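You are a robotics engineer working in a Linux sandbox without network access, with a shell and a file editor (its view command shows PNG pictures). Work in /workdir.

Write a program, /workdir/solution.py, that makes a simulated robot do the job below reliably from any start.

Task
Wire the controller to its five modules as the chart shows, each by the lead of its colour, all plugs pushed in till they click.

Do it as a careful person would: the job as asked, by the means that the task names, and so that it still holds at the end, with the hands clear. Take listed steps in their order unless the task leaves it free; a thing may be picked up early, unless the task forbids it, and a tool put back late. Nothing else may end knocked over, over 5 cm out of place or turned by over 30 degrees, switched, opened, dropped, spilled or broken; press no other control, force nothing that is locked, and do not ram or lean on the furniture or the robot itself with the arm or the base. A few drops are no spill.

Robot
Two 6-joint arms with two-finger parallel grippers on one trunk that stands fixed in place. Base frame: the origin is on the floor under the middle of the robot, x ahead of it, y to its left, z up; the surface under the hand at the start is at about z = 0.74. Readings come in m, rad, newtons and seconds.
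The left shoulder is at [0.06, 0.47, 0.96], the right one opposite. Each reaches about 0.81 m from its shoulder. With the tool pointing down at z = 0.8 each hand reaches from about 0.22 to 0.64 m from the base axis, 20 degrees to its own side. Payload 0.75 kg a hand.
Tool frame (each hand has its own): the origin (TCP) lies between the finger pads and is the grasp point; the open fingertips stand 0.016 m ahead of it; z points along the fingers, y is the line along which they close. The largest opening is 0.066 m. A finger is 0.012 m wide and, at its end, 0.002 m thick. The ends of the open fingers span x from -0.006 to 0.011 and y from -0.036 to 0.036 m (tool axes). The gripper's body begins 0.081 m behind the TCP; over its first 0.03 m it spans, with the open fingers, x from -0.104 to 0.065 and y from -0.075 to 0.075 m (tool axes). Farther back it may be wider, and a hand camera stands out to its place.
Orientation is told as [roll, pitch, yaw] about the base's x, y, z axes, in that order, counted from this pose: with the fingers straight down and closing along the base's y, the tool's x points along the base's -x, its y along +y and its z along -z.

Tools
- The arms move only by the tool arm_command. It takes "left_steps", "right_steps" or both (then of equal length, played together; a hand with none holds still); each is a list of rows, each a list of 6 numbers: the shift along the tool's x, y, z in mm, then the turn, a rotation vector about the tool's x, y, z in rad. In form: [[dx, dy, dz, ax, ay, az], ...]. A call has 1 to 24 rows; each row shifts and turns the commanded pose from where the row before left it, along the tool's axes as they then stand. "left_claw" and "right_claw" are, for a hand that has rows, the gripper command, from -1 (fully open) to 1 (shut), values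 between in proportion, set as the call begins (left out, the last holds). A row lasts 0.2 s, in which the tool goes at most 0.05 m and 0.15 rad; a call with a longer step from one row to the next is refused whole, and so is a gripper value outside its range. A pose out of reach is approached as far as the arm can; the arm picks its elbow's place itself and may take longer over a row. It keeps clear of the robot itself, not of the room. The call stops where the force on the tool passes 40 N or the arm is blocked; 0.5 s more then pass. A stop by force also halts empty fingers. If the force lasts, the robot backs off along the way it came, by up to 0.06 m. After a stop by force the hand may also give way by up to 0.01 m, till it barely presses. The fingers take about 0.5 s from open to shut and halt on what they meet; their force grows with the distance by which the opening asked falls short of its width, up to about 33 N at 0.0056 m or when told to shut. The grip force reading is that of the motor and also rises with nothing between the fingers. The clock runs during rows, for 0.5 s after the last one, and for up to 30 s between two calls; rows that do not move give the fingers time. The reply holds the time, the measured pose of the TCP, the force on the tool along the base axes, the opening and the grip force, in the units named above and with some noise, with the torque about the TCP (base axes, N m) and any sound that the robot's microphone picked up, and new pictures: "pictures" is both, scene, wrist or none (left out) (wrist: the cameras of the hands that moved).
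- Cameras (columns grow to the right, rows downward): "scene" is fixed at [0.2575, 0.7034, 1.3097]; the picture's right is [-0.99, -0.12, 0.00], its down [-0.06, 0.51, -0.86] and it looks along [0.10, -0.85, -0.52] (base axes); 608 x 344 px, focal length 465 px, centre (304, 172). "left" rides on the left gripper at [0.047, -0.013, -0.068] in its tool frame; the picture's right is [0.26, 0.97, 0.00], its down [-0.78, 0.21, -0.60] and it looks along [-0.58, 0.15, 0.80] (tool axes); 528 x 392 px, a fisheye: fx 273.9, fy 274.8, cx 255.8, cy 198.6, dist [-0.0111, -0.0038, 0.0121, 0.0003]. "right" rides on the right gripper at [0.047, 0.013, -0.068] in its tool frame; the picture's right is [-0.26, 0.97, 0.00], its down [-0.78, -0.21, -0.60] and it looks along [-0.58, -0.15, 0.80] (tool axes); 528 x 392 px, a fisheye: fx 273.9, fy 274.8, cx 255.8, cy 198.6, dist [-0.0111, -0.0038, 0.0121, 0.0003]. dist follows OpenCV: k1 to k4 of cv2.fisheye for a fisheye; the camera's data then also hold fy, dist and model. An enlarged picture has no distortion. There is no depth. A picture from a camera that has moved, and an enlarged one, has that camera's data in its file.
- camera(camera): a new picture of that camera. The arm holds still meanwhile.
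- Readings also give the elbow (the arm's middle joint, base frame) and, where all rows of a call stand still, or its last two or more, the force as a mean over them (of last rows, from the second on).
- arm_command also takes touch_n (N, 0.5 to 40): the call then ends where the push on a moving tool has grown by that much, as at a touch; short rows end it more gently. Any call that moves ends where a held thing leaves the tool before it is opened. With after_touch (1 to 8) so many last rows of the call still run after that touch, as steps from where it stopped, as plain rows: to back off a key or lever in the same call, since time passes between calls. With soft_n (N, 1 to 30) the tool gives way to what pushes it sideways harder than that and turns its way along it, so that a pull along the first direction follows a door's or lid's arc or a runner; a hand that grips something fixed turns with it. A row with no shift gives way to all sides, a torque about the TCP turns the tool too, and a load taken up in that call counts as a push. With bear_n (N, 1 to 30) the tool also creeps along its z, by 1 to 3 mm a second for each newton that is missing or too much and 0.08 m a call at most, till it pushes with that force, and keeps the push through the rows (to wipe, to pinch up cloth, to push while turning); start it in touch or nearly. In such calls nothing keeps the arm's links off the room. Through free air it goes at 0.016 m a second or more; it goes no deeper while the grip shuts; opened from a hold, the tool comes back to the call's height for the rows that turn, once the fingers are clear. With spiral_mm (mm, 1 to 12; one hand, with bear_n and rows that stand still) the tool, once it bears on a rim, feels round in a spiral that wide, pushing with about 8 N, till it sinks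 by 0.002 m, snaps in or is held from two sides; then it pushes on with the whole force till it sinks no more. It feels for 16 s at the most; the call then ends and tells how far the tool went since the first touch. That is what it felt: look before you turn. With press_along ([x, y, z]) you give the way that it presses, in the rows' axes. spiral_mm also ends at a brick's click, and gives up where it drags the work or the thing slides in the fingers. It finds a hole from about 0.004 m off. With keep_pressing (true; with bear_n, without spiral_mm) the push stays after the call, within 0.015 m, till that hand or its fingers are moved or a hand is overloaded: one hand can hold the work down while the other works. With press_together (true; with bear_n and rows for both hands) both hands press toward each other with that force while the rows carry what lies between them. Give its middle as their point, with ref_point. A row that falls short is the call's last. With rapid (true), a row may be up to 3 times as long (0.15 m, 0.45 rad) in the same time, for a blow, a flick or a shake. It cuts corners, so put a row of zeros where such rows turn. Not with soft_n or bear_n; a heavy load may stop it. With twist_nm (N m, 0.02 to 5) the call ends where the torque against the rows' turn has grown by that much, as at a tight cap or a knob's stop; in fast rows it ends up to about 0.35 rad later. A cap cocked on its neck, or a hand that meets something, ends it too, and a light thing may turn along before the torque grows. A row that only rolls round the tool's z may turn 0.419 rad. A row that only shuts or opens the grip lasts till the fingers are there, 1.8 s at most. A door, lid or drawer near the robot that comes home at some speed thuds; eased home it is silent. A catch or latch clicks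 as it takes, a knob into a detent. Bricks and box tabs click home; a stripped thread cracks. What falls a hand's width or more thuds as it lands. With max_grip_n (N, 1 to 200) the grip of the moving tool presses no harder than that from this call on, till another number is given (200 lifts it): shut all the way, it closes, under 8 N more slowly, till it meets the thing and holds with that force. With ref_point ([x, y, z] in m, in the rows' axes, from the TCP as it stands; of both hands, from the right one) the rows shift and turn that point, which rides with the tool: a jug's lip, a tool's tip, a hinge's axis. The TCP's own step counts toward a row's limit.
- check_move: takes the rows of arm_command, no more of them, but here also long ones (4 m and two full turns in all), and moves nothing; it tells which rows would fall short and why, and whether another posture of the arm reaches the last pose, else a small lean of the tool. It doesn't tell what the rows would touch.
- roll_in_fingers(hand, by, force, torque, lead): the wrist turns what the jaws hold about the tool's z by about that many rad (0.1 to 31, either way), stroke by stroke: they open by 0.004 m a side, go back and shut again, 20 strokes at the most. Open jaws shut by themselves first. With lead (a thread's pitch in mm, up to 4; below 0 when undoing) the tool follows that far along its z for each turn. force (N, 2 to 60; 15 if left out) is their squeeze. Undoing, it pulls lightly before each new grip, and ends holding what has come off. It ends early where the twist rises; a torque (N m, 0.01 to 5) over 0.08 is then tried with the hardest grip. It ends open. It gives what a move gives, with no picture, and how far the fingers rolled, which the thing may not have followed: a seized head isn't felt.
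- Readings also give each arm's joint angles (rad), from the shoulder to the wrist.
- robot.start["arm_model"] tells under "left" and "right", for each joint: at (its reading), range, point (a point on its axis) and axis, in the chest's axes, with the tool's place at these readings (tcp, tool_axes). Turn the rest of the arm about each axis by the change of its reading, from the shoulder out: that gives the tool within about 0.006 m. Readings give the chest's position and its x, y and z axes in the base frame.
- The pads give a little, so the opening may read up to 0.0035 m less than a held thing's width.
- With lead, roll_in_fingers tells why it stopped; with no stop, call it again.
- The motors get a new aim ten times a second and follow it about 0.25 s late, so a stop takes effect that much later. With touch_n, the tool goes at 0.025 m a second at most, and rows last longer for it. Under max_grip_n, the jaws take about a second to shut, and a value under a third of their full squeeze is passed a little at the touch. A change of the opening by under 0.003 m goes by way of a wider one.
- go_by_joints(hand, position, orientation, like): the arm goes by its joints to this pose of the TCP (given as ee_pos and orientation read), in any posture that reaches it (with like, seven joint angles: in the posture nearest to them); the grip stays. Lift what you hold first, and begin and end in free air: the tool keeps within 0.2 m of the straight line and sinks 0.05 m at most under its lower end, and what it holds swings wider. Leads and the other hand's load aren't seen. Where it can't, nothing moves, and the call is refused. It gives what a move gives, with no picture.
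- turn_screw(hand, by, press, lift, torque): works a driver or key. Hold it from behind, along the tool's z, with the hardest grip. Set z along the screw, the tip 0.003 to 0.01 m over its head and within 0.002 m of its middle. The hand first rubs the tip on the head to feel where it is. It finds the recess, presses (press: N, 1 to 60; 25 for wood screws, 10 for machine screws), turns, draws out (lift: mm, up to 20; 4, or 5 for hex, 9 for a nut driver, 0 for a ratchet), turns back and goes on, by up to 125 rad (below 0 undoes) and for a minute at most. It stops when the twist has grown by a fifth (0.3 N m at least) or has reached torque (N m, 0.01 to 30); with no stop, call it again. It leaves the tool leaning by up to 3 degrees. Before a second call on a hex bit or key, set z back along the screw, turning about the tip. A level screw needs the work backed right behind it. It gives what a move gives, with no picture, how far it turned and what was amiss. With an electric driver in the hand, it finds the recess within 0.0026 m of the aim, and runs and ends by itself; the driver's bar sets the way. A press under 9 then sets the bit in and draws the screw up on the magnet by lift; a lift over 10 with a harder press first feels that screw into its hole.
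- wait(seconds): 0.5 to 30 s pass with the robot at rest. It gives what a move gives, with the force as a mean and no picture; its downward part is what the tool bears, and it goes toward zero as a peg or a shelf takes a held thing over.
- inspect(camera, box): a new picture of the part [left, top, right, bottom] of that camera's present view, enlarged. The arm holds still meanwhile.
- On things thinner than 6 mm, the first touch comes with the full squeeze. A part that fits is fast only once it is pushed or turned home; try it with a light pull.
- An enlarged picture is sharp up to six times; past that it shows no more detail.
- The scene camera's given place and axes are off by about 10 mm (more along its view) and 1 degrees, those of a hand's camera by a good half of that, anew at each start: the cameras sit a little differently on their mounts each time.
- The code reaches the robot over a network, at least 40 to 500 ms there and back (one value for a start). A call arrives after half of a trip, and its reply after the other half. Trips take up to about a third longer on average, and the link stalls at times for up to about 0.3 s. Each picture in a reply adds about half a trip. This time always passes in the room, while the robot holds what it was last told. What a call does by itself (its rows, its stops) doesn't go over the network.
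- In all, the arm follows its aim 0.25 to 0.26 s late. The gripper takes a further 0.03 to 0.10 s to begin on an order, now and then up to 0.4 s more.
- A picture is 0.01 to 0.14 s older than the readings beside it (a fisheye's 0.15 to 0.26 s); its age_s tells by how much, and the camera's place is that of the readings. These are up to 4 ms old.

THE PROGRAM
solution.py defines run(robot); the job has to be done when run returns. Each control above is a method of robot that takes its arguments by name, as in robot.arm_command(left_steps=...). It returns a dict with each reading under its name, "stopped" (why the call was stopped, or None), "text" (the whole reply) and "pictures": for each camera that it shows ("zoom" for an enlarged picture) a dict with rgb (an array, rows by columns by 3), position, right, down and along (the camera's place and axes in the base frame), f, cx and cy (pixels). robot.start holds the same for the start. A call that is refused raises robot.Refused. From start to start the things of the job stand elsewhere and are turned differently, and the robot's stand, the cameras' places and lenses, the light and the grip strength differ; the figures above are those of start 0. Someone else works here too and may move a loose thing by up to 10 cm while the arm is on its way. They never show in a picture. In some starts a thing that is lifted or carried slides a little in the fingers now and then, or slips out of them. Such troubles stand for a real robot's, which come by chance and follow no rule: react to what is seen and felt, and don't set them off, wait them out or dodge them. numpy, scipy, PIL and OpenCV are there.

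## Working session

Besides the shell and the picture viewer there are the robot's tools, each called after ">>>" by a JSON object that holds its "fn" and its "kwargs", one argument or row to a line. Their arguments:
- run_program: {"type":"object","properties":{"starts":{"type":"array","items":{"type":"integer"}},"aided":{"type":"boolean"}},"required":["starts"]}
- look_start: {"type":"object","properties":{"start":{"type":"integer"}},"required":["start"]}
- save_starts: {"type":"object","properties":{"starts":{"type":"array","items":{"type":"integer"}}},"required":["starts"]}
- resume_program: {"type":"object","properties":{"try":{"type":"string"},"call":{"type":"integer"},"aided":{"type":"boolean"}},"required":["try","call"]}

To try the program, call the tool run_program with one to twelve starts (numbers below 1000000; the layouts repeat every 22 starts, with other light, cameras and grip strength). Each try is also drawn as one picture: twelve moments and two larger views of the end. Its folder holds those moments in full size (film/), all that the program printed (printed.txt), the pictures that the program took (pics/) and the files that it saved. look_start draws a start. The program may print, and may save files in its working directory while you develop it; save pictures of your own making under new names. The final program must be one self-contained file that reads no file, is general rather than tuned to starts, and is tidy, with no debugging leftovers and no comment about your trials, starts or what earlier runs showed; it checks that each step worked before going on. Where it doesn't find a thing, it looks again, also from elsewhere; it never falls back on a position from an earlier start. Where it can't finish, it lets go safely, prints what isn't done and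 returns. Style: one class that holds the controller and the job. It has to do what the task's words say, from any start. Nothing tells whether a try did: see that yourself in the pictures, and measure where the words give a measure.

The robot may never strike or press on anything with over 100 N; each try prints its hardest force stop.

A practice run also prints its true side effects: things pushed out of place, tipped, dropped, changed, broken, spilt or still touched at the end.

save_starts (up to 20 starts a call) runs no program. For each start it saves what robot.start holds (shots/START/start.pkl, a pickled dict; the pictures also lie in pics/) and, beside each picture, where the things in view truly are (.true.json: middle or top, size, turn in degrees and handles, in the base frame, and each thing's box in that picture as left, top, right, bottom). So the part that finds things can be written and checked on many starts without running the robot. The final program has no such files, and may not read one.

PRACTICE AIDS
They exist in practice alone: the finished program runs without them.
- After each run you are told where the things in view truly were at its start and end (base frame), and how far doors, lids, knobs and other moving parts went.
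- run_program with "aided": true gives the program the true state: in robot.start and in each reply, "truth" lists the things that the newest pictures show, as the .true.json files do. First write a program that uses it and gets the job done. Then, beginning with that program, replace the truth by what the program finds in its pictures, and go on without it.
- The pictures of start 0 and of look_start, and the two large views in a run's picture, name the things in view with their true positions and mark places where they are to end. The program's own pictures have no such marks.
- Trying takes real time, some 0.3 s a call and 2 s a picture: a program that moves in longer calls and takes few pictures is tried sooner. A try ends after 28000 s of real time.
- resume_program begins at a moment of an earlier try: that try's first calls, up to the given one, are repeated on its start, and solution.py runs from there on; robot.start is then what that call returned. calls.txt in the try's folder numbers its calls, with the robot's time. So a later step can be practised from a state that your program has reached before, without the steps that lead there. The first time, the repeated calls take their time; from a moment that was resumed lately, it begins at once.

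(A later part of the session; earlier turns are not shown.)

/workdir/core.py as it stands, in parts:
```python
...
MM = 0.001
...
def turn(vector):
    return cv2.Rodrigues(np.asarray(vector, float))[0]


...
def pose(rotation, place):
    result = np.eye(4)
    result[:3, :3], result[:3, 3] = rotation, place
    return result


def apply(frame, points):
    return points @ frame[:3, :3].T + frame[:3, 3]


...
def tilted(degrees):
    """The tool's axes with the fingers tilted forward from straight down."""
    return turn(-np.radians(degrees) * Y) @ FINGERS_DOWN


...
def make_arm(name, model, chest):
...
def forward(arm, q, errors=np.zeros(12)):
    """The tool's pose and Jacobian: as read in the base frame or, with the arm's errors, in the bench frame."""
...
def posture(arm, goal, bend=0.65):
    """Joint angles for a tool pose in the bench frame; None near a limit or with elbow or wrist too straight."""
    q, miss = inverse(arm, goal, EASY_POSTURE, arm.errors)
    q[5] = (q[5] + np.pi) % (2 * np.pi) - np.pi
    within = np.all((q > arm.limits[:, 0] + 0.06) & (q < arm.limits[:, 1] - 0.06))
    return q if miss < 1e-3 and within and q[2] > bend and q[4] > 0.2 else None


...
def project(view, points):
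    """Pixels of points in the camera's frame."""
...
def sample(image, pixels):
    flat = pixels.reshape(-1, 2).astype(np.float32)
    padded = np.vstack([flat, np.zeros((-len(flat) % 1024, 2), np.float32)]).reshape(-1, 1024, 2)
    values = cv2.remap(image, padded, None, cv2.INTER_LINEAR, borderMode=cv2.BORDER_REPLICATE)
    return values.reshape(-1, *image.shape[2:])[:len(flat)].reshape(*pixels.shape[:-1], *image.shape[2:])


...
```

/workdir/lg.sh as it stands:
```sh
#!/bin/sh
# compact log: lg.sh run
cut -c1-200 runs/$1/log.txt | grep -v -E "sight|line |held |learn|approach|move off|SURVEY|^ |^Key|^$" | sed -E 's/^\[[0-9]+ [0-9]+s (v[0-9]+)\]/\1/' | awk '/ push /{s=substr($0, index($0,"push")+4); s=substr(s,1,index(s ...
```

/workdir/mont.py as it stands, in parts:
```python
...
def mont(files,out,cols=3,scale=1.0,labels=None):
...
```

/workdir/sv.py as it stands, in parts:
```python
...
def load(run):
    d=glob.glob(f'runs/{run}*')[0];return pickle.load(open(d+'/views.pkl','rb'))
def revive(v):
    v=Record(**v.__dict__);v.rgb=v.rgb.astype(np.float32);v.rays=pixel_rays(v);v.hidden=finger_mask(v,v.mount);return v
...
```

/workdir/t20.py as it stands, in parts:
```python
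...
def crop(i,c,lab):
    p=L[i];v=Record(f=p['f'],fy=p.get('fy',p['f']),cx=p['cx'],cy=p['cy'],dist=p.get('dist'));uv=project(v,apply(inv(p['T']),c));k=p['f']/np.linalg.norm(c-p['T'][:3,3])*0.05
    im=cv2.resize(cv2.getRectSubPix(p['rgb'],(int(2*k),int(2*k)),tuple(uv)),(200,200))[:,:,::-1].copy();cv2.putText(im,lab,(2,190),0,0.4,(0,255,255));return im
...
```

View /workdir/tmp/m.png

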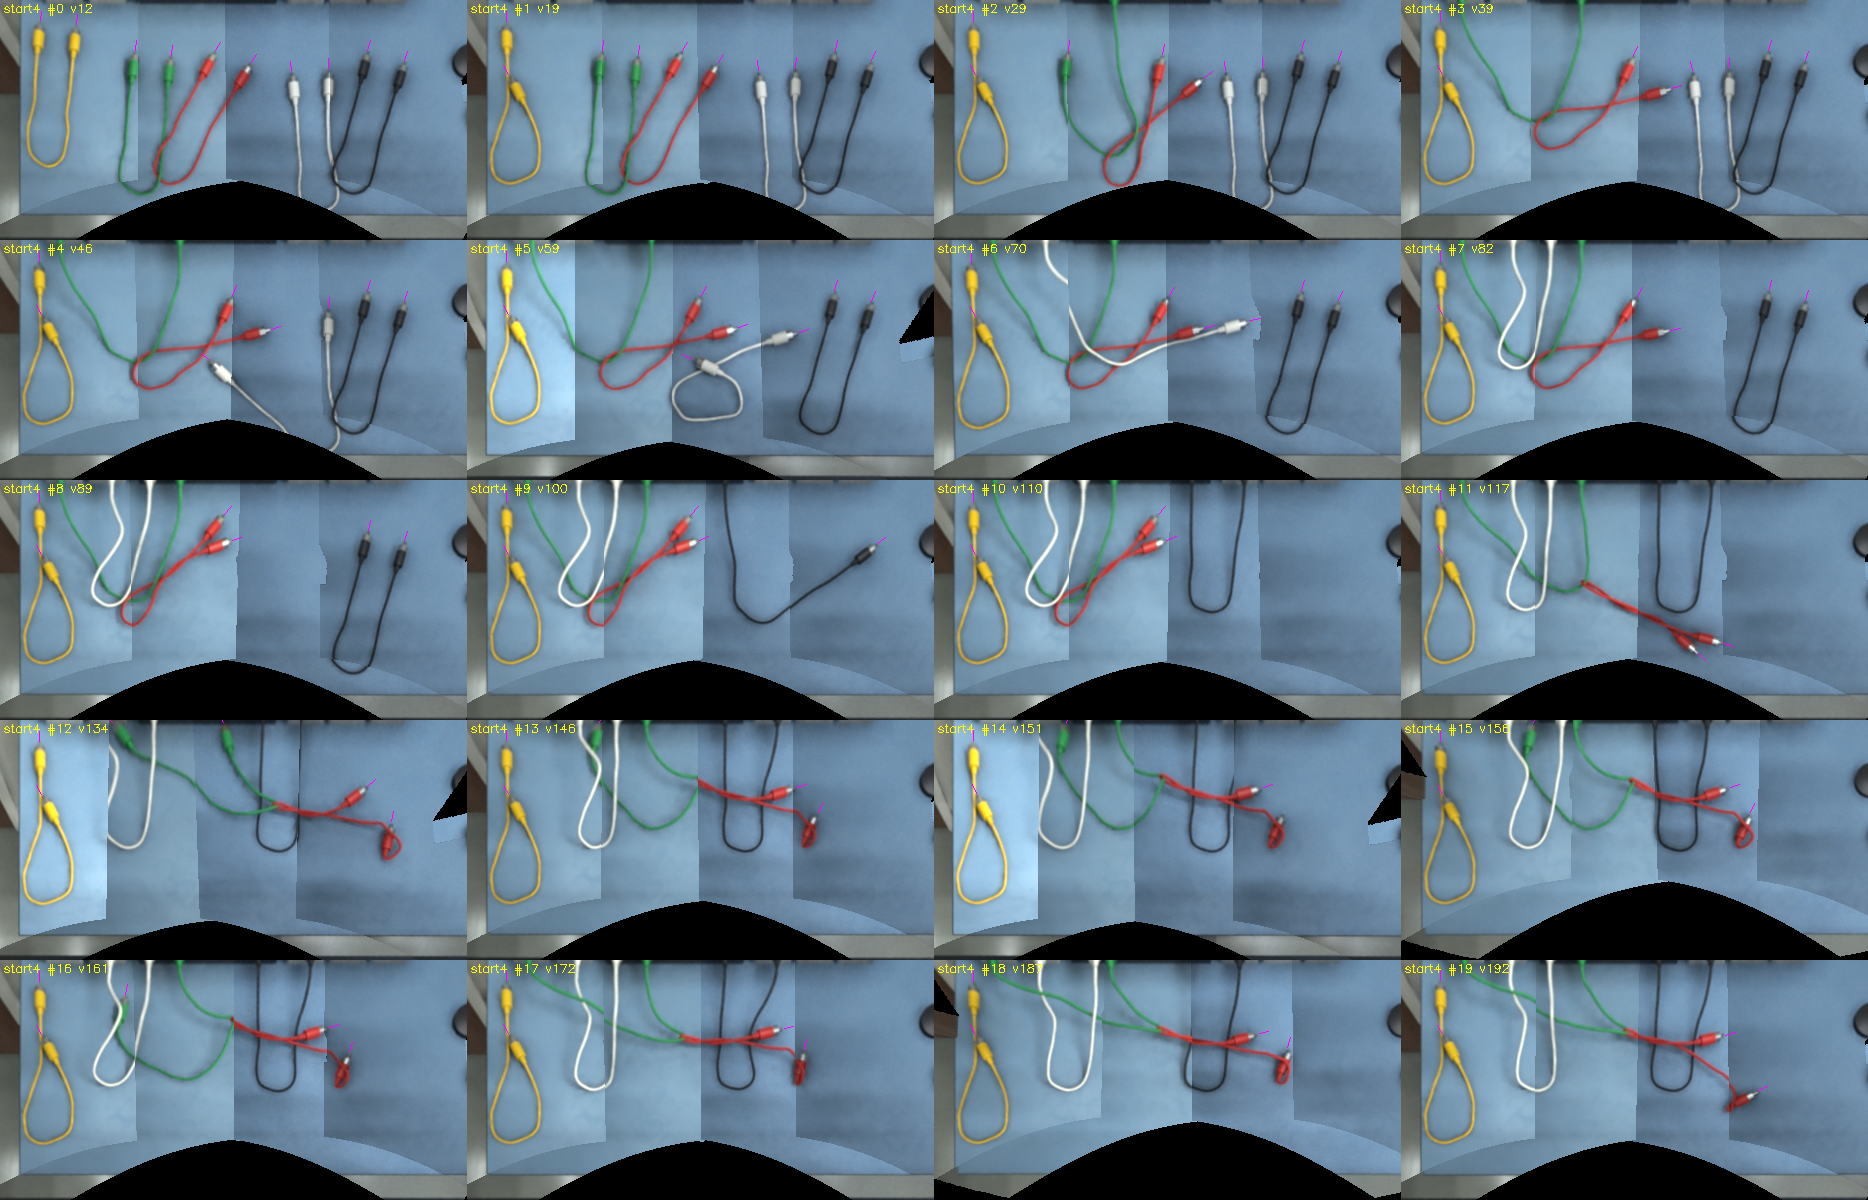

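```bash
cd /workdir && cat top.py; cat sv.py | head -60; ls shots | head -50; ls shots/3 shots/3/pics; python3 -c "
import json;d=json.load(open('shots/3/pics/000_scene.true.json'));print(json.dumps(d)[:1800])"
```

```text
# python3 top.py run [survey indices] [cols] [mm per px]
import sys,numpy as np,cv2,mont
from core import *
import sv
def topview(vs,px=2.0,z=0.006):
    g=np.stack(np.meshgrid(np.arange(0.0,-0.36,-px*MM),np.arange(0.31,-0.39,-px*MM),[z],indexing='ij'),-1)[:,:,0]
    im=np.zeros(g.shape);best=np.full(g.shape[:2],np.inf)
    for v in vs:
        v=sv.revive(v);p=project(v,apply(inv(v.camera),g));d=np.where(visible(v,p),norm(g-v.camera[:3,3],axis=-1),np.inf)
        im=np.where((d<best)[...,None],sample(v.rgb,p)*130/np.median(v.rgb[100:300,150:400].mean(2)),im);best=np.minimum(best,d)
    im=np.ascontiguousarray(im.clip(0,255).astype(np.uint8)[:,:,::-1])
    for pl in getattr(vs[-1],'loose',[]):
        q=apply(pl.frame,np.array([[0.025,0,0],[0.04,0,0]]));P=[(int((0.31-a[1])/px/MM),int(-a[0]/px/MM)) for a in q]
        cv2.line(im,P[0],P[1],(255,0,255),1)
    return im
def surveys(V):
    out=[];cur=[]
    for v in V:
        if 'survey' in v.tag:
            cur.append(v)
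            if hasattr(v,'loose'): out.append(cur);cur=[]
    return out
if __name__=='__main__':
    ims=[];tags=[]
    for run in sys.argv[1].split('+'):
        S=surveys(sv.load(run)[0]);ns=range(len(S))
        if len(sys.argv)>2 and sys.argv[2]!='all':
            ns=[]
            for t in sys.argv[2].split(','):
                a=t.split(':');ns+=list(range(int(a[0]),int(a[-1])+1))
        px=float(sys.argv[4]) if len(sys.argv)>4 else 1.8
        for n in ns:
            if -len(S)<=n<len(S): ims.append(topview(S[n],px));tags.append(f'{run[4:]} #{n} v{S[n][-1].tag.split()[0]}')
    mont.mont(ims,'tmp/m.png',int(sys.argv[3]) if len(sys.argv)>3 else 4,1,tags)
# python3 sv.py run n1,n2,... [cols] [scale] [raw]
import sys,pickle,glob,mont,numpy as np,cv2
from core import *
def load(run):
    d=glob.glob(f'runs/{run}*')[0];return pickle.load(open(d+'/views.pkl','rb'))
def revive(v):
    v=Record(**v.__dict__);v.rgb=v.rgb.astype(np.float32);v.rays=pixel_rays(v);v.hidden=finger_mask(v,v.mount);return v
def draw(v,raw=False):
    im=np.ascontiguousarray(v.rgb[:,:,::-1]).astype(np.uint8)
    if raw: return im
    plugs=[n for n in v.notes if n[0]=='plug']
    if 'survey' not in v.tag: plugs=sorted(plugs,key=lambda n:-n[2])[:1]
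    else: plugs=[n for n in plugs if n[2]>25]
    for n in plugs:
        seen=inv(n[4])@n[1]
        for p,o in zip(project(v,plug_outline(seen)[0][:,0]),n[3]): cv2.circle(im,tuple(int(x) for x in np.round(p)),1 if 'survey' not in v.tag else 0,(0,255,0) if o else (0,0,255),-1)
        p=project(v,apply(seen,PIN_TIP));cv2.drawMarker(im,tuple(int(x) for x in np.round(p)),(255,0,255),0,7)
    for n in [n for n in v.notes if n[0]=='faces'][-1:]:
        for p,o in zip(project(v,apply(inv(n[1]),face_edges()[0][:,0])),n[3]):
            if abs(p).max()<2000: cv2.circle(im,tuple(int(x) for x in np.round(p)),1 if 'survey' not in v.tag else 0,(255,255,0) if o else (0,0,255),-1)
    return im
if __name__=='__main__':
    V,arms=load(sys.argv[1]);ns=[]
    for t in sys.argv[2].split(','):
        a=t.split('-');ns+=list(range(int(a[0]),int(a[-1])+1))
    cols=int(sys.argv[3]) if len(sys.argv)>3 else 4;sc=float(sys.argv[4]) if len(sys.argv)>4 else 0.8
    mont.mont([np.ascontiguousarray(draw(V[n-1],len(sys.argv)>5)[::-1,::-1]) for n in ns],'tmp/m.png',cols,sc,[V[n-1].tag for n in ns])
0
1
10
11
12
13
14
15
16
17
18
19
2
20
21
22
23
24
25
3
4
44
45
5
6
7
8
9
shots/3:
pics
start.pkl

shots/3/pics:
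000_left.json
000_left.png
000_left.true.json
000_right.json
000_right.png
000_right.true.json
000_scene.json
000_scene.png
000_scene.true.json
{"time_s": 0.0, "things": [{"name": "green lead", "centre": [0.334, 0.046, 0.743], "corners": [[0.266, 0.06, 0.742], [0.269, 0.014, 0.742], [0.426, 0.033, 0.747], [0.417, 0.086, 0.747]], "top_z": 0.747, "box": [163, 188, 236, 237]}, {"name": "green plug", "centre": [0.44, 0.09, 0.747], "size": [0.015, 0.015, 0.05], "yaw": -81.0, "tilt": 90, "foot_top_z": [0.74, 0.755], "box": [221, 178, 239, 190]}, {"name": "green plug", "centre": [0.448, 0.036, 0.747], "size": [0.015, 0.015, 0.05], "yaw": -81.0, "tilt": 90, "foot_top_z": [0.74, 0.755], "box": [236, 189, 253, 201]}, {"name": "white lead", "centre": [0.325, -0.121, 0.744], "corners": [[0.252, -0.136, 0.742], [0.408, -0.152, 0.747], [0.419, -0.102, 0.747], [0.265, -0.091, 0.742]], "top_z": 0.747, "box": [189, 238, 273, 291]}, {"name": "white plug", "centre": [0.441, -0.104, 0.747], "size": [0.015, 0.015, 0.05], "yaw": -95.0, "tilt": 90, "foot_top_z": [0.74, 0.755], "box": [264, 228, 286, 240]}, {"name": "white plug", "centre": [0.431, -0.155, 0.747], "size": [0.015, 0.015, 0.05], "yaw": -97.0, "tilt": 90, "foot_top_z": [0.74, 0.755], "box": [273, 245, 296, 258]}, {"name": "black lead", "centre": [0.327, -0.196, 0.746], "corners": [[0.258, -0.178, 0.754], [0.388, -0.266, 0.747], [0.416, -0.222, 0.747], [0.285, -0.141, 0.745]], "top_z": 0.754, "box": [205, 277, 298, 306]}, {"name": "black plug", "centre": [0.435, -0.235, 0.747], "size": [0.015, 0.015, 0.05], "yaw": -124.0, "tilt": 90, "foot_top_z": [0.738, 0.756], "box": [296, 274, 323, 282]}, {"name": "black plug", "centre": [0.406, -0.279, 0.747], "size": [0.015, 0.015, 0.05], "yaw": -125.0, "tilt": 90, "foot_top_z": [0.738, 0.756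], "box": [298, 298, 326, 307]}, {"name": "yellow lead", "centre": [0.275, 0.164, 0.743], "corners": [[0.209, 0.185, 0.742], [0.206, 0.144, 0.74
```

```bash
cd /workdir && cat > crop.py <<'EOF'
# python3 crop.py run:view:x:y ... (bench mm) -> enlarged top crops
import sys,numpy as np,cv2,mont,sv
from core import *
ims=[];tags=[]
for a in sys.argv[1:]:
    run,n,x,y=a.split(':');V=sv.load(run)[0];v=sv.revive(V[int(n)-1]);x,y=float(x),float(y)
    g=np.stack(np.meshgrid(np.arange(x+70,x-70,-0.3),np.arange(y+70,y-70,-0.3),[4],indexing='ij'),-1)[:,:,0]*MM
    im=sample(v.rgb,project(v,apply(inv(v.camera),g)));im=im*130/np.median(im)
    ims.append(np.ascontiguousarray(im.clip(0,255).astype(np.uint8)[:,:,::-1]));tags.append(a)
mont.mont(ims,'tmp/m.png',4,1,tags)
EOF
python3 crop.py 016_start4:10:-230:70 016_start4:11:-230:70 016_start4:9:-230:-190 016_start3:8:-230:-130 016_start3:7:-230:-130 016_start9:10:-150:140 016_start4:28:-200:50 016_start4:38:-170:100
```

```text
(no output)
```

View /workdir/tmp/m.png

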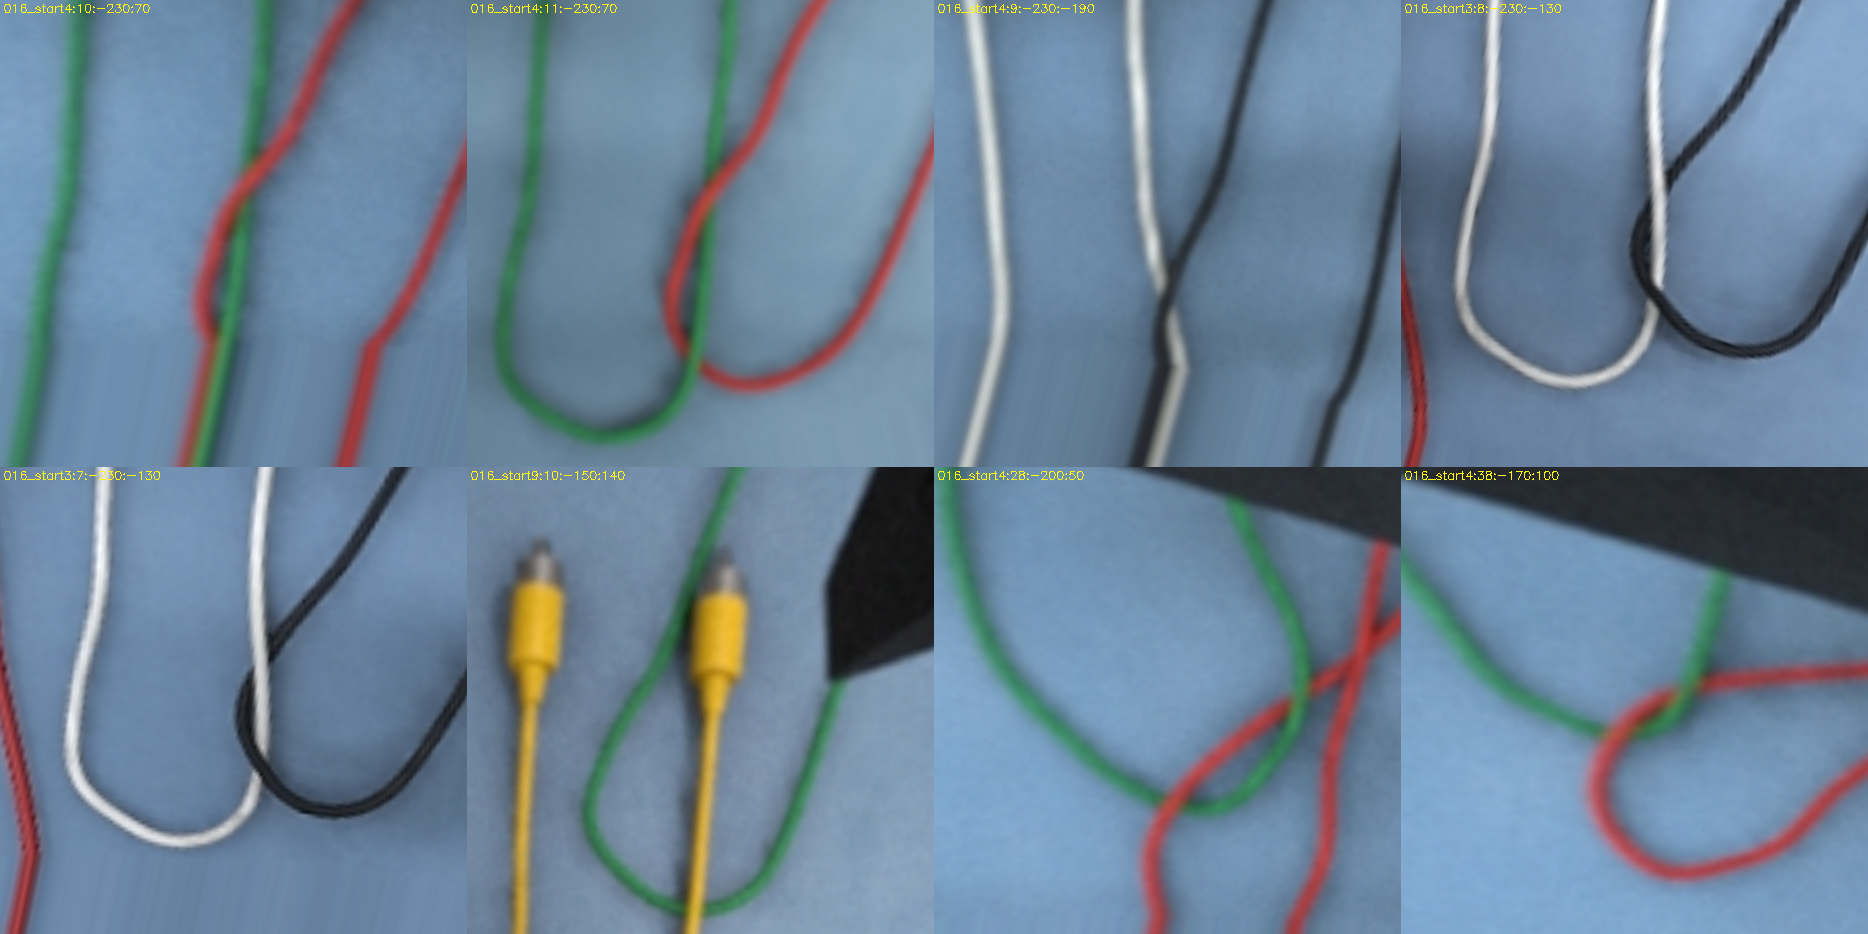

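```bash
cd /workdir && cat > t30.py <<'EOF'
import pickle,numpy as np
from core import *
np.set_printoptions(precision=2,suppress=True,linewidth=170)
s=pickle.load(open('shots/3/start.pkl','rb'))
arm=make_arm('left',s['arm_model']['left'],np.array(s['chest position']))
print(arm.limits.T, arm.points)
arm.errors[9:]=[-0.523,0,-0.74]
for z in (0.3,0.4,0.5,0.56):
  print('z',z)
  for x in (-0.25,-0.18,-0.12):
    row=[]
    for y in (0.3,0.2,0.1,0,-0.1,-0.15,-0.2):
        d=np.array([x,y])-(arm.points[0]+arm.errors[9:])[:2];az=np.arctan2(d[1],d[0])
        out=[]
        for yaw in (0,az):
            ok=[t for t in range(0,131,10) if posture(arm,pose(turn(yaw*Z)@tilted(t),[x,y,z]),0.4) is not None]
            out.append(f'{min(ok)}-{max(ok)}' if ok else '--')
        row.append('/'.join(out).ljust(14))
    print(x,*row)
EOF
python3 t30.py; python3 - <<'EOF'
import json,numpy as np
for n in range(22):
    d=json.load(open(f'/workdir/shots/{n}/pics/000_scene.true.json'))['things']
    print(n,[(t['name'][0],t['top_z']) for t in d if t['name'].endswith('lead')])
EOF
```

```text
[[-3.05 -1.82  0.03 -3.05 -1.83 -3.05]
 [ 3.05  1.22  3.11  3.05  2.2   3.05]] [[0.06 0.47 0.91]
 [0.06 0.47 0.96]
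 [0.17 0.33 1.21]
 [0.28 0.17 1.21]
 [0.34 0.09 1.21]
 [0.34 0.09 1.11]]
z 0.3
-0.25 0-120/0-60     0-120/0-50     0-130/0-50     0-130/0-50     60-130/30-60   --/40-60       --/50-60      
-0.18 0-120/0-50     0-130/0-50     0-130/0-50     10-130/10-50   70-120/30-60   --/40-60       --/60-70      
-0.12 0-130/0-50     0-130/0-50     0-130/0-50     30-130/20-50   80-110/40-60   --/50-60       --/70-70      
z 0.4
-0.25 0-130/0-70     0-130/0-70     0-130/0-60     30-130/20-60   90-130/40-70   --/50-70       --/60-70      
-0.18 0-130/0-70     0-130/0-70     0-130/0-60     40-130/30-60   100-130/50-70  --/60-70       --/70-80      
-0.12 0-130/0-70     0-130/0-60     20-130/10-60   50-130/30-70   110-120/50-70  --/70-70       --/80-80      
z 0.5
-0.25 10-130/10-90   10-130/10-80   30-130/20-80   70-130/40-80   120-130/60-80  --/70-80       --/80-80      
-0.18 10-130/10-80   20-130/10-80   40-130/30-80   70-130/50-80   --/60-80       --/80-80       --/90-90      
-0.12 10-130/10-80   30-130/20-80   50-130/40-80   80-130/50-80   --/70-80       --/80-90       --/--         
z 0.56
-0.25 30-130/20-90   30-130/20-90   50-130/40-80   80-130/50-80   --/70-80       --/80-90       --/--         
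-0.18 30-130/20-90   40-130/30-80   60-130/40-80   90-130/60-80   --/80-90       --/90-90       --/--         
-0.12 30-130/30-80   40-130/40-80   60-130/50-80   90-130/60-80   --/80-90       --/--          --/--         
0 [('g', 0.747), ('w', 0.749), ('b', 0.747), ('y', 0.747), ('r', 0.747)]
1 [('g', 0.747), ('w', 0.747), ('b', 0.747), ('y', 0.747), ('r', 0.747)]
2 [('g', 0.747), ('w', 0.747), ('b', 0.747), ('y', 0.747), ('r', 0.747)]
3 [('g', 0.747), ('w', 0.747), ('b', 0.754), ('y', 0.747), ('r', 0.747)]
4 [('g', 0.748), ('w', 0.747), ('b', 0.747), ('y', 0.747), ('r', 0.747)]
5 [('g', 0.747), ('w', 0.747), ('b', 0.747), ('y', 0.747), ('r', 0.747)]
6 [('g', 0.749), ('w', 0.747), ('b', 0.747), ('y', 0.747), ('r', 0.748)]
7 [('g', 0.747), ('w', 0.748), ('b', 0.748), ('y', 0.747), ('r', 0.747)]
8 [('g', 0.747), ('w', 0.747), ('b', 0.747), ('y', 0.747), ('r', 0.747)]
9 [('g', 0.747), ('w', 0.747), ('b', 0.747), ('y', 0.748), ('r', 0.747)]
10 [('g', 0.747), ('w', 0.748), ('b', 0.747), ('y', 0.747), ('r', 0.747)]
11 [('g', 0.747), ('w', 0.747), ('b', 0.747), ('y', 0.747), ('r', 0.747)]
12 [('g', 0.747), ('w', 0.748), ('b', 0.747), ('y', 0.747), ('r', 0.747)]
13 [('g', 0.747), ('w', 0.752), ('b', 0.747), ('y', 0.747), ('r', 0.747)]
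14 [('g', 0.747), ('w', 0.747), ('b', 0.747), ('y', 0.747), ('r', 0.747)]
15 [('g', 0.747), ('w', 0.747), ('b', 0.747), ('y', 0.747), ('r', 0.748)]
16 [('g', 0.747), ('w', 0.747), ('b', 0.747), ('y', 0.747), ('r', 0.748)]
17 [('g', 0.748), ('w', 0.747), ('b', 0.747), ('y', 0.747), ('r', 0.747)]
18 [('g', 0.747), ('w', 0.747), ('b', 0.747), ('y', 0.747), ('r', 0.747)]
19 [('g', 0.747), ('w', 0.747), ('b', 0.747), ('y', 0.747), ('r', 0.747)]
20 [('g', 0.747), ('w', 0.747), ('b', 0.747), ('y', 0.747), ('r', 0.747)]
21 [('g', 0.748), ('w', 0.747), ('b', 0.747), ('y', 0.747), ('r', 0.747)]
```

```bash
cd /workdir && cat > t31.py <<'EOF'
import pickle,numpy as np,cv2,mont,sys
from core import *
ims=[];tags=[]
for n in range(int(sys.argv[1]),int(sys.argv[2])):
    s=pickle.load(open(f'shots/{n}/start.pkl','rb'))
    import json
    th=json.load(open(f'shots/{n}/pics/000_scene.true.json'))['things']
    cy=np.mean([t['centre'][1] for t in th if t['name'].endswith('lead')])
    p=s['pictures']['left']
    v=Record(rgb=p['rgb'].astype(np.float32),f=p['f'],fy=p['fy'],cx=p['cx'],cy=p['cy'],dist=p['dist'])
    cam=pose(np.c_[p['right'],p['down'],p['along']],p['position'])
    g=np.stack(np.meshgrid(np.arange(0.54,0.14,-0.0014),np.arange(cy+0.33,cy-0.33,-0.0014),[0.745],indexing='ij'),-1)[:,:,0]
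    im=sample(v.rgb,project(v,apply(inv(cam),g)));im=im*130/np.median(im)
    ims.append(np.ascontiguousarray(im.clip(0,255).astype(np.uint8)[:,:,::-1]));tags.append(str(n))
mont.mont(ims,'tmp/m.png',4,1,tags)
EOF
python3 t31.py 0 22
```

```text
(no output)
```

View /workdir/tmp/m.png

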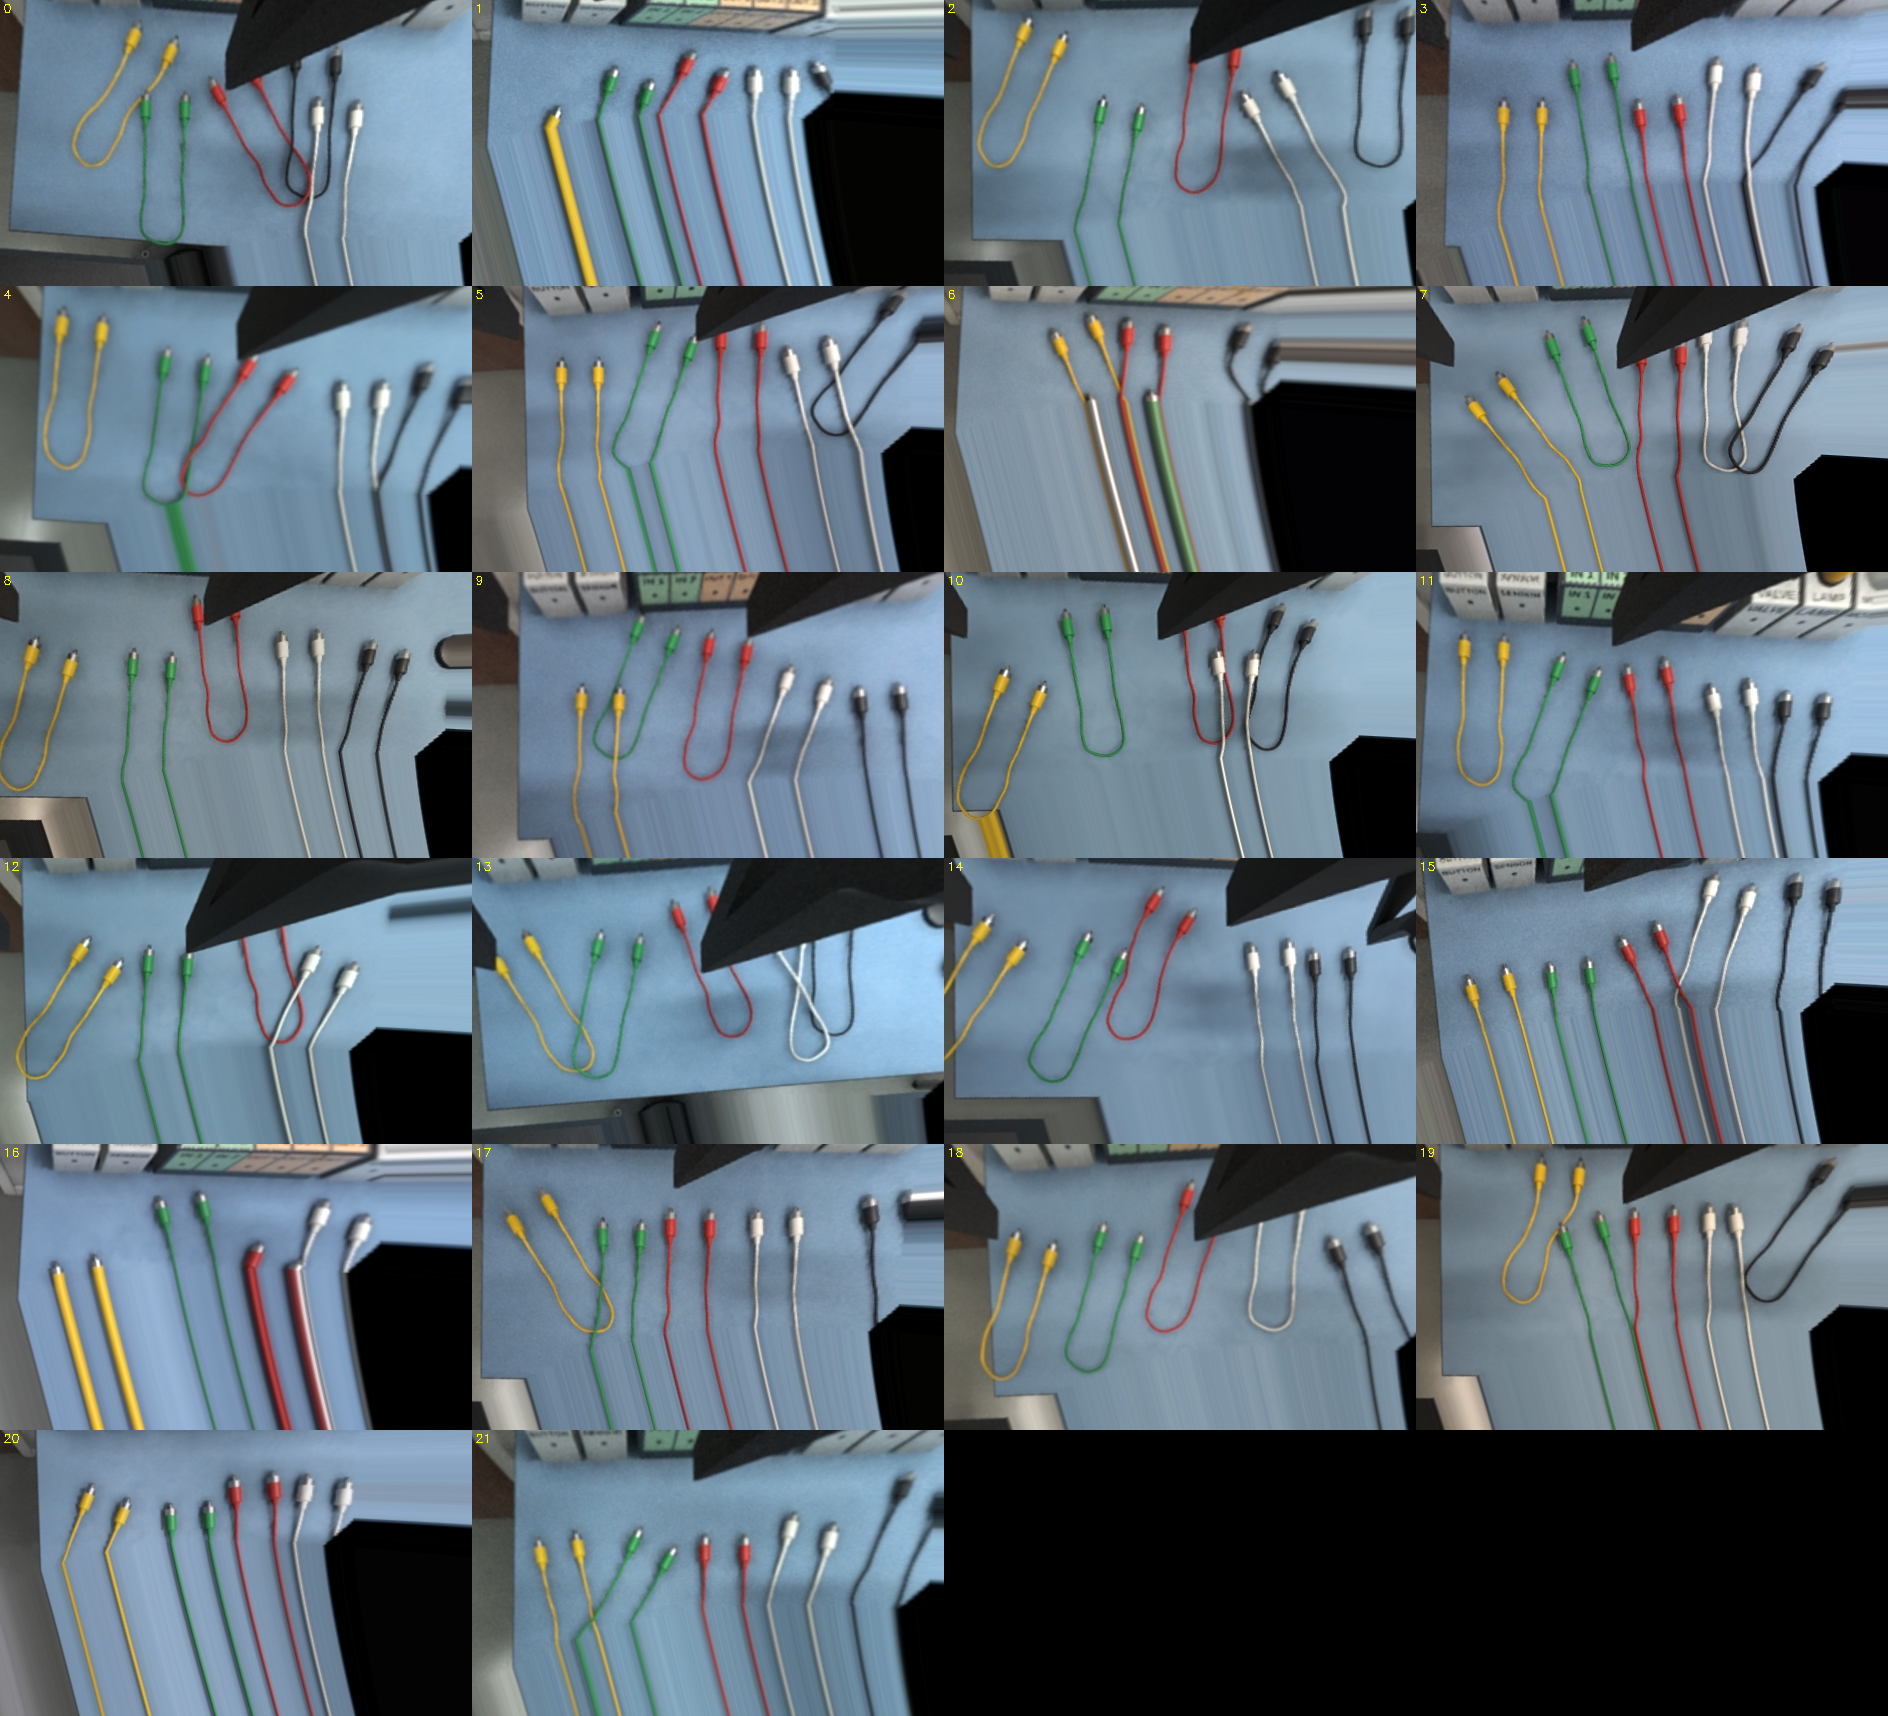

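```bash
cd /workdir && grep -h STOP runs/*/log.txt | sed -E 's/^\[[^]]*\] //; s/row [0-9]+//; s/at [0-9]+ N//' | cut -c1-100 | sort | uniq -c | sort -rn | head; grep -h HEARD runs/*/log.txt | sed -E 's/^\[[^]]*\] //' | sort | uniq -c; for s in 12 1 0; do ./lg.sh 016_start$s | grep -E "SETBACK|CHECK|PULL"; done; grep CHECK runs/016_start{18,7}/log.txt; python3 - <<'EOF'
import re,glob,collections,numpy as np
# pushes per insertion by arm/socket
for f in sorted(glob.glob('/workdir/runs/016_*/log.txt')):
    out=[];n=0
    for l in open(f):
        m=re.search(r'HANDLE (\w+) \(.*\) (.*) \w{5} \d+',l)
        if m: sock=m.group(2);n=0;last=None
        m=re.search(r'pick (\w)\w+ (-?\d+)',l)
        if m: who=m.group(1)+m.group(2)
        if ' push ' in l:
            if last!='push': n+=1
            last='push'
        elif 'line' in l: last='line'
        if 'HEARD snap' in l or ('SETBACK' in l and n): out.append(f'{sock}:{who}:{n}'+('' if 'snap' in l else 'X'))
    print(f[14:-8],' '.join(out))
EOF
```

```text
      3 STOP stopped in  (right hand): the force on the tool passed its limit  (the readings are from after 
      3 STOP stopped in  (right hand): it sank and bears again, or is held from two sides; the commanded pos
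      2 STOP stopped in  (right hand): the arm was blocked; the commanded pose is now the measured one ['the
      2 STOP stopped in  (left hand): the force on the tool passed its limit  (the readings are from after t
      1 STOP stopped in  (left hand): it sank and bears again, or is held from two sides; the commanded pose
      6 HEARD pop
      1 HEARD pop, pop, thud
    116 HEARD snap
v42 HANDLE white (-147,-151,7 yaw -82) IN 1 wbryg 0 pick right 20 closed 0.0136..... SETBACK a pose is out of reach lay (-100,-140,8 yaw -60)
v174 CHECK lost set() strays []
v121 HANDLE yellow (-279,99,7 yaw 62) OUT 1 gwbry 0 pick left 20 closed 0.0 SETBACK the fingers did not close on the plug alone
v127 HANDLE yellow (-282,91,8 yaw 64) OUT 1 gwbry 1 pick left 20 closed 0.0 SETBACK the fingers did not close on the plug alone
v133 HANDLE yellow (-280,99,7 yaw 67) OUT 1 gwbry 2 PULL closed 0.0
v172 CHECK lost set() strays []
v120 HANDLE yellow (-101,-25,7 yaw -117) LAMP wbryg 0 pick left 20 SETBACK the plug is out of reach
v126 HANDLE yellow (-105,-36,7 yaw -129) LAMP wbryg 1 pick left 20 SETBACK the plug is out of reach
v132 HANDLE yellow (-105,-36,7 yaw -122) LAMP wbryg 2 PULL closed 0.0118
v185 CHECK lost set() strays []
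runs/016_start18/log.txt:[495 744s v148] CHECK lost set() strays []
runs/016_start7/log.txt:[523 779s v156] CHECK lost set() strays []
016_start0 SENSOR:l20:1 IN 1:l20:1 VALVE:r20:1 OUT 3:r20:1 MOTOR:r20:1 OUT 2:r20:1 OUT 1:l20:1 LAMP:r28:1 IN 2:l20:3 BUTTON:l20:1
016_start1 IN 2:l20:1 BUTTON:l20:1 SENSOR:l20:1 IN 1:l20:1 OUT 3:r20:1 VALVE:r20:1 OUT 2:l20:1 MOTOR:r20:1 LAMP:l28:1 OUT 1:l20:1
016_start12 SENSOR:l20:1 IN 1:r20:2X IN 1:r28:1 OUT 3:r20:2 VALVE:r20:1 OUT 2:r20:1 MOTOR:r20:1 OUT 1:l20:1 LAMP:r20:1 BUTTON:l20:1 IN 2:l20:1
016_start18 IN 2:l20:1 BUTTON:l20:1 SENSOR:l20:1 IN 1:l28:1 OUT 3:r20:1 VALVE:r20:1 OUT 2:l20:1 MOTOR:r20:1 OUT 1:l20:1 LAMP:r20:1
016_start3 BUTTON:l20:1 IN 2:l20:1 SENSOR:l20:3 IN 1:r36:6X IN 1:r36:6X IN 1:l36:2 OUT 3:r20:1 VALVE:r20:1 OUT 2:r20:3X BUTTON:l20:1
016_start4 IN 2:l20:1 BUTTON:l20:1 SENSOR:l20:3X SENSOR:l16:2 IN 1:l28:2 OUT 3:r20:1 VALVE:r20:1 IN 2:r28:2 BUTTON:l28:1 OUT 2:r28:1
016_start7 IN 2:l20:1 BUTTON:l20:1 SENSOR:l20:1 IN 1:l36:1 OUT 3:r20:1 VALVE:r20:1 OUT 2:l20:1 MOTOR:r20:1 OUT 1:l20:1 LAMP:r20:1
016_start9 SENSOR:l20:1 IN 1:l20:1 OUT 3:r20:3 VALVE:r20:2X VALVE:r20:1 OUT 2:l20:1 MOTOR:r20:1 BUTTON:l20:1 IN 2:l20:1 IN 2:l20:1 IN 2:l20:1 OUT 1:l28:2
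```

```bash
cd /workdir && cp -r src src_016 && python3 sv.py 016_start1 120-123,128,129,134 4 0.9 && sed -n '/v121\] SURVEY/,/v139/p' runs/016_start1/log.txt | cut -c1-150 | head -40
```

```text
[413 750s v121] SURVEY y(-217,-61,8 yaw 11)1.03 y(-279,99,7 yaw 62)1.00
[413 750s v121] HANDLE yellow (-279,99,7 yaw 62) OUT 1 gwbry 0
[413 750s v121]   pick left 20
[417 757s v122]    approach (-277,98,8 yaw 62) 13 53
[419 761s v123]    approach (-276,98,8 yaw 62) 0 52
[423 768s v123]    move off [ -1.8   1.8 -11.3] tries 4
[424 770s v123]    closed 0.0
[425 772s v123] SETBACK the fingers did not close on the plug alone
[430 781s v124]    learn right False 52 0.74 [-4.8 11.2  8.1] [-0.4  0.7 -1.8]
[435 790s v126]    learn left True 143 0.73 [ -2.5 -14.4   1.9] [ 1.4 -0.   1.8]
[437 793s v127]    learn left False 28 0.7 [  4.2   9.  -11.1] [ 0.6 -0.8 -1.5]
[437 793s v127] SURVEY y(-282,91,8 yaw 64)1.03 y(-217,-61,7 yaw 11)1.02
[437 793s v127] HANDLE yellow (-282,91,8 yaw 64) OUT 1 gwbry 1
[437 793s v127]   pick left 20
[440 799s v128]    approach (-277,96,8 yaw 63) 13 52
[443 804s v129]    approach (-277,96,8 yaw 63) 0 51
[447 811s v129]    move off [-0.7 -0.8 -9.9] tries 4
[448 813s v129]    closed 0.0
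[449 815s v129] SETBACK the fingers did not close on the plug alone
[454 824s v130]    learn right False 40 0.91 [ 7.6 15.6 -7.2] [-0.6  0.7 -1.9]
[456 827s v131]    learn right False 72 0.62 [ 2.1 14.   4.2] [-1.5  0.9 -1.5]
[461 836s v133]    learn left False 70 0.67 [ -7.9 -11.6   1.5] [ 1.7 -0.7  1.5]
[461 836s v133] SURVEY y(-215,-63,7 yaw 11)1.01 y(-280,99,7 yaw 67)0.79
[461 836s v133] HANDLE yellow (-280,99,7 yaw 67) OUT 1 gwbry 2
[461 836s v133]   PULL
[464 842s v134]    approach (-278,96,8 yaw 63) 0 51
[468 850s v134]    move off [  0.5  -0.9 -10.4] tries 4
[469 852s v134]    closed 0.0
[474 861s v135]    learn left False 41 0.66 [  8.4  -6.4 -12.8] [ 0.4 -0.4  0.3]
[481 873s v138]    learn right False 24 0.8 [ -3.9 -23.1   3.8] [-6.4  0.1 -2.4]
[481 873s v138] SURVEY y(-217,-62,8 yaw 11)1.03 y(-281,98,7 yaw 63)1.02
[481 873s v138] HANDLE yellow (-217,-62,8 yaw 11) LAMP gwbry 3
[481 873s v138]   pick right 20
[484 878s v139]    approach (-219,-61,7 yaw 11) 13 50
```

View /workdir/tmp/m.png

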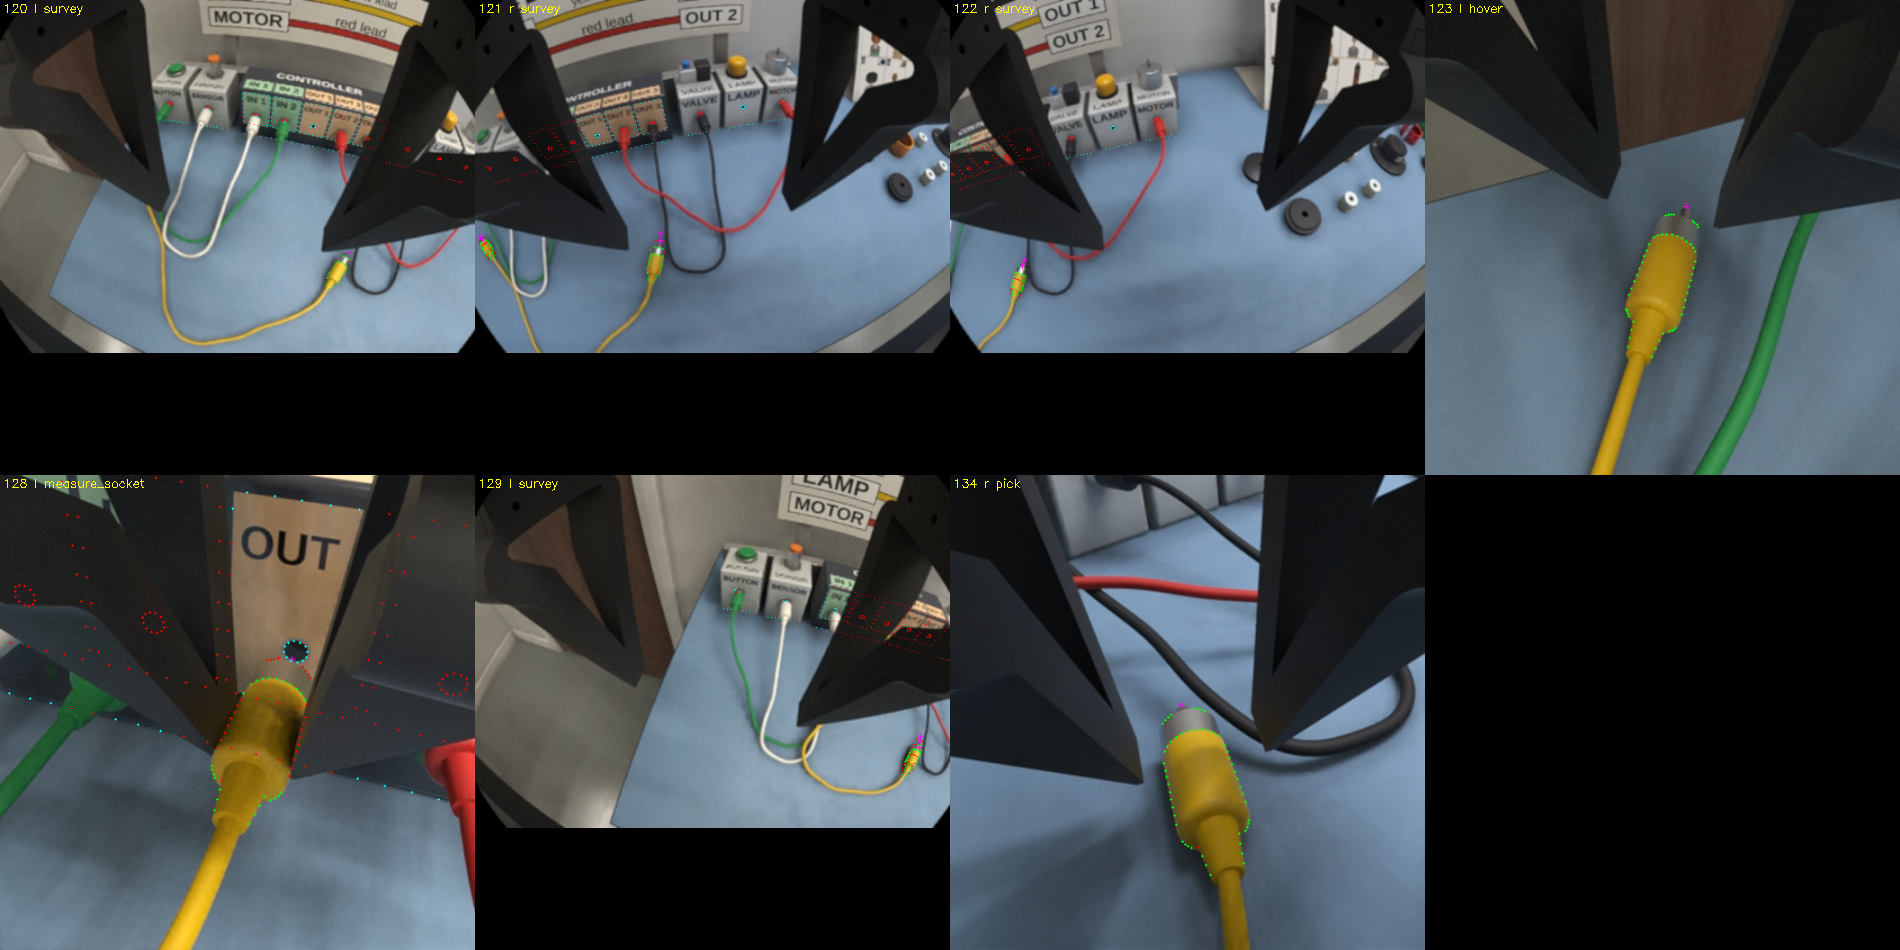

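```bash
cd /workdir && sed -i "s|d=glob.glob(f'runs/{run}\*')\[0\]|d=sorted(glob.glob(f'runs/{run}*'))[0]|" sv.py && sed -n '419,425p' runs/016_start1/calls.txt | cut -c1-260; python3 - <<'EOF'
import sv,numpy as np
from core import *
np.set_printoptions(precision=2,suppress=True)
V,arms=sv.load('016_start1')
print(V[122].tag,V[122].q,arms[0].errors[9:]); print(forward(arms[0],V[122].q)[0])
EOF
python3 sv.py 016_start1 122,123,128,129 4 0.9
```

```text
419 761.1 s inspect
420 762.9 s arm_command
421 764.7 s arm_command
422 766.6 s arm_command
423 768.4 s arm_command
424 770.3 s arm_command
425 772.3 s arm_command
123 l pick [ 1.11  0.4   2.16 -0.43  0.83  2.46] [-0.52 -0.14 -0.74]
[[-0.49 -0.85  0.19  0.25]
 [-0.79  0.53  0.31  0.23]
 [-0.37  0.   -0.93  0.77]
 [ 0.    0.    0.    1.  ]]
```

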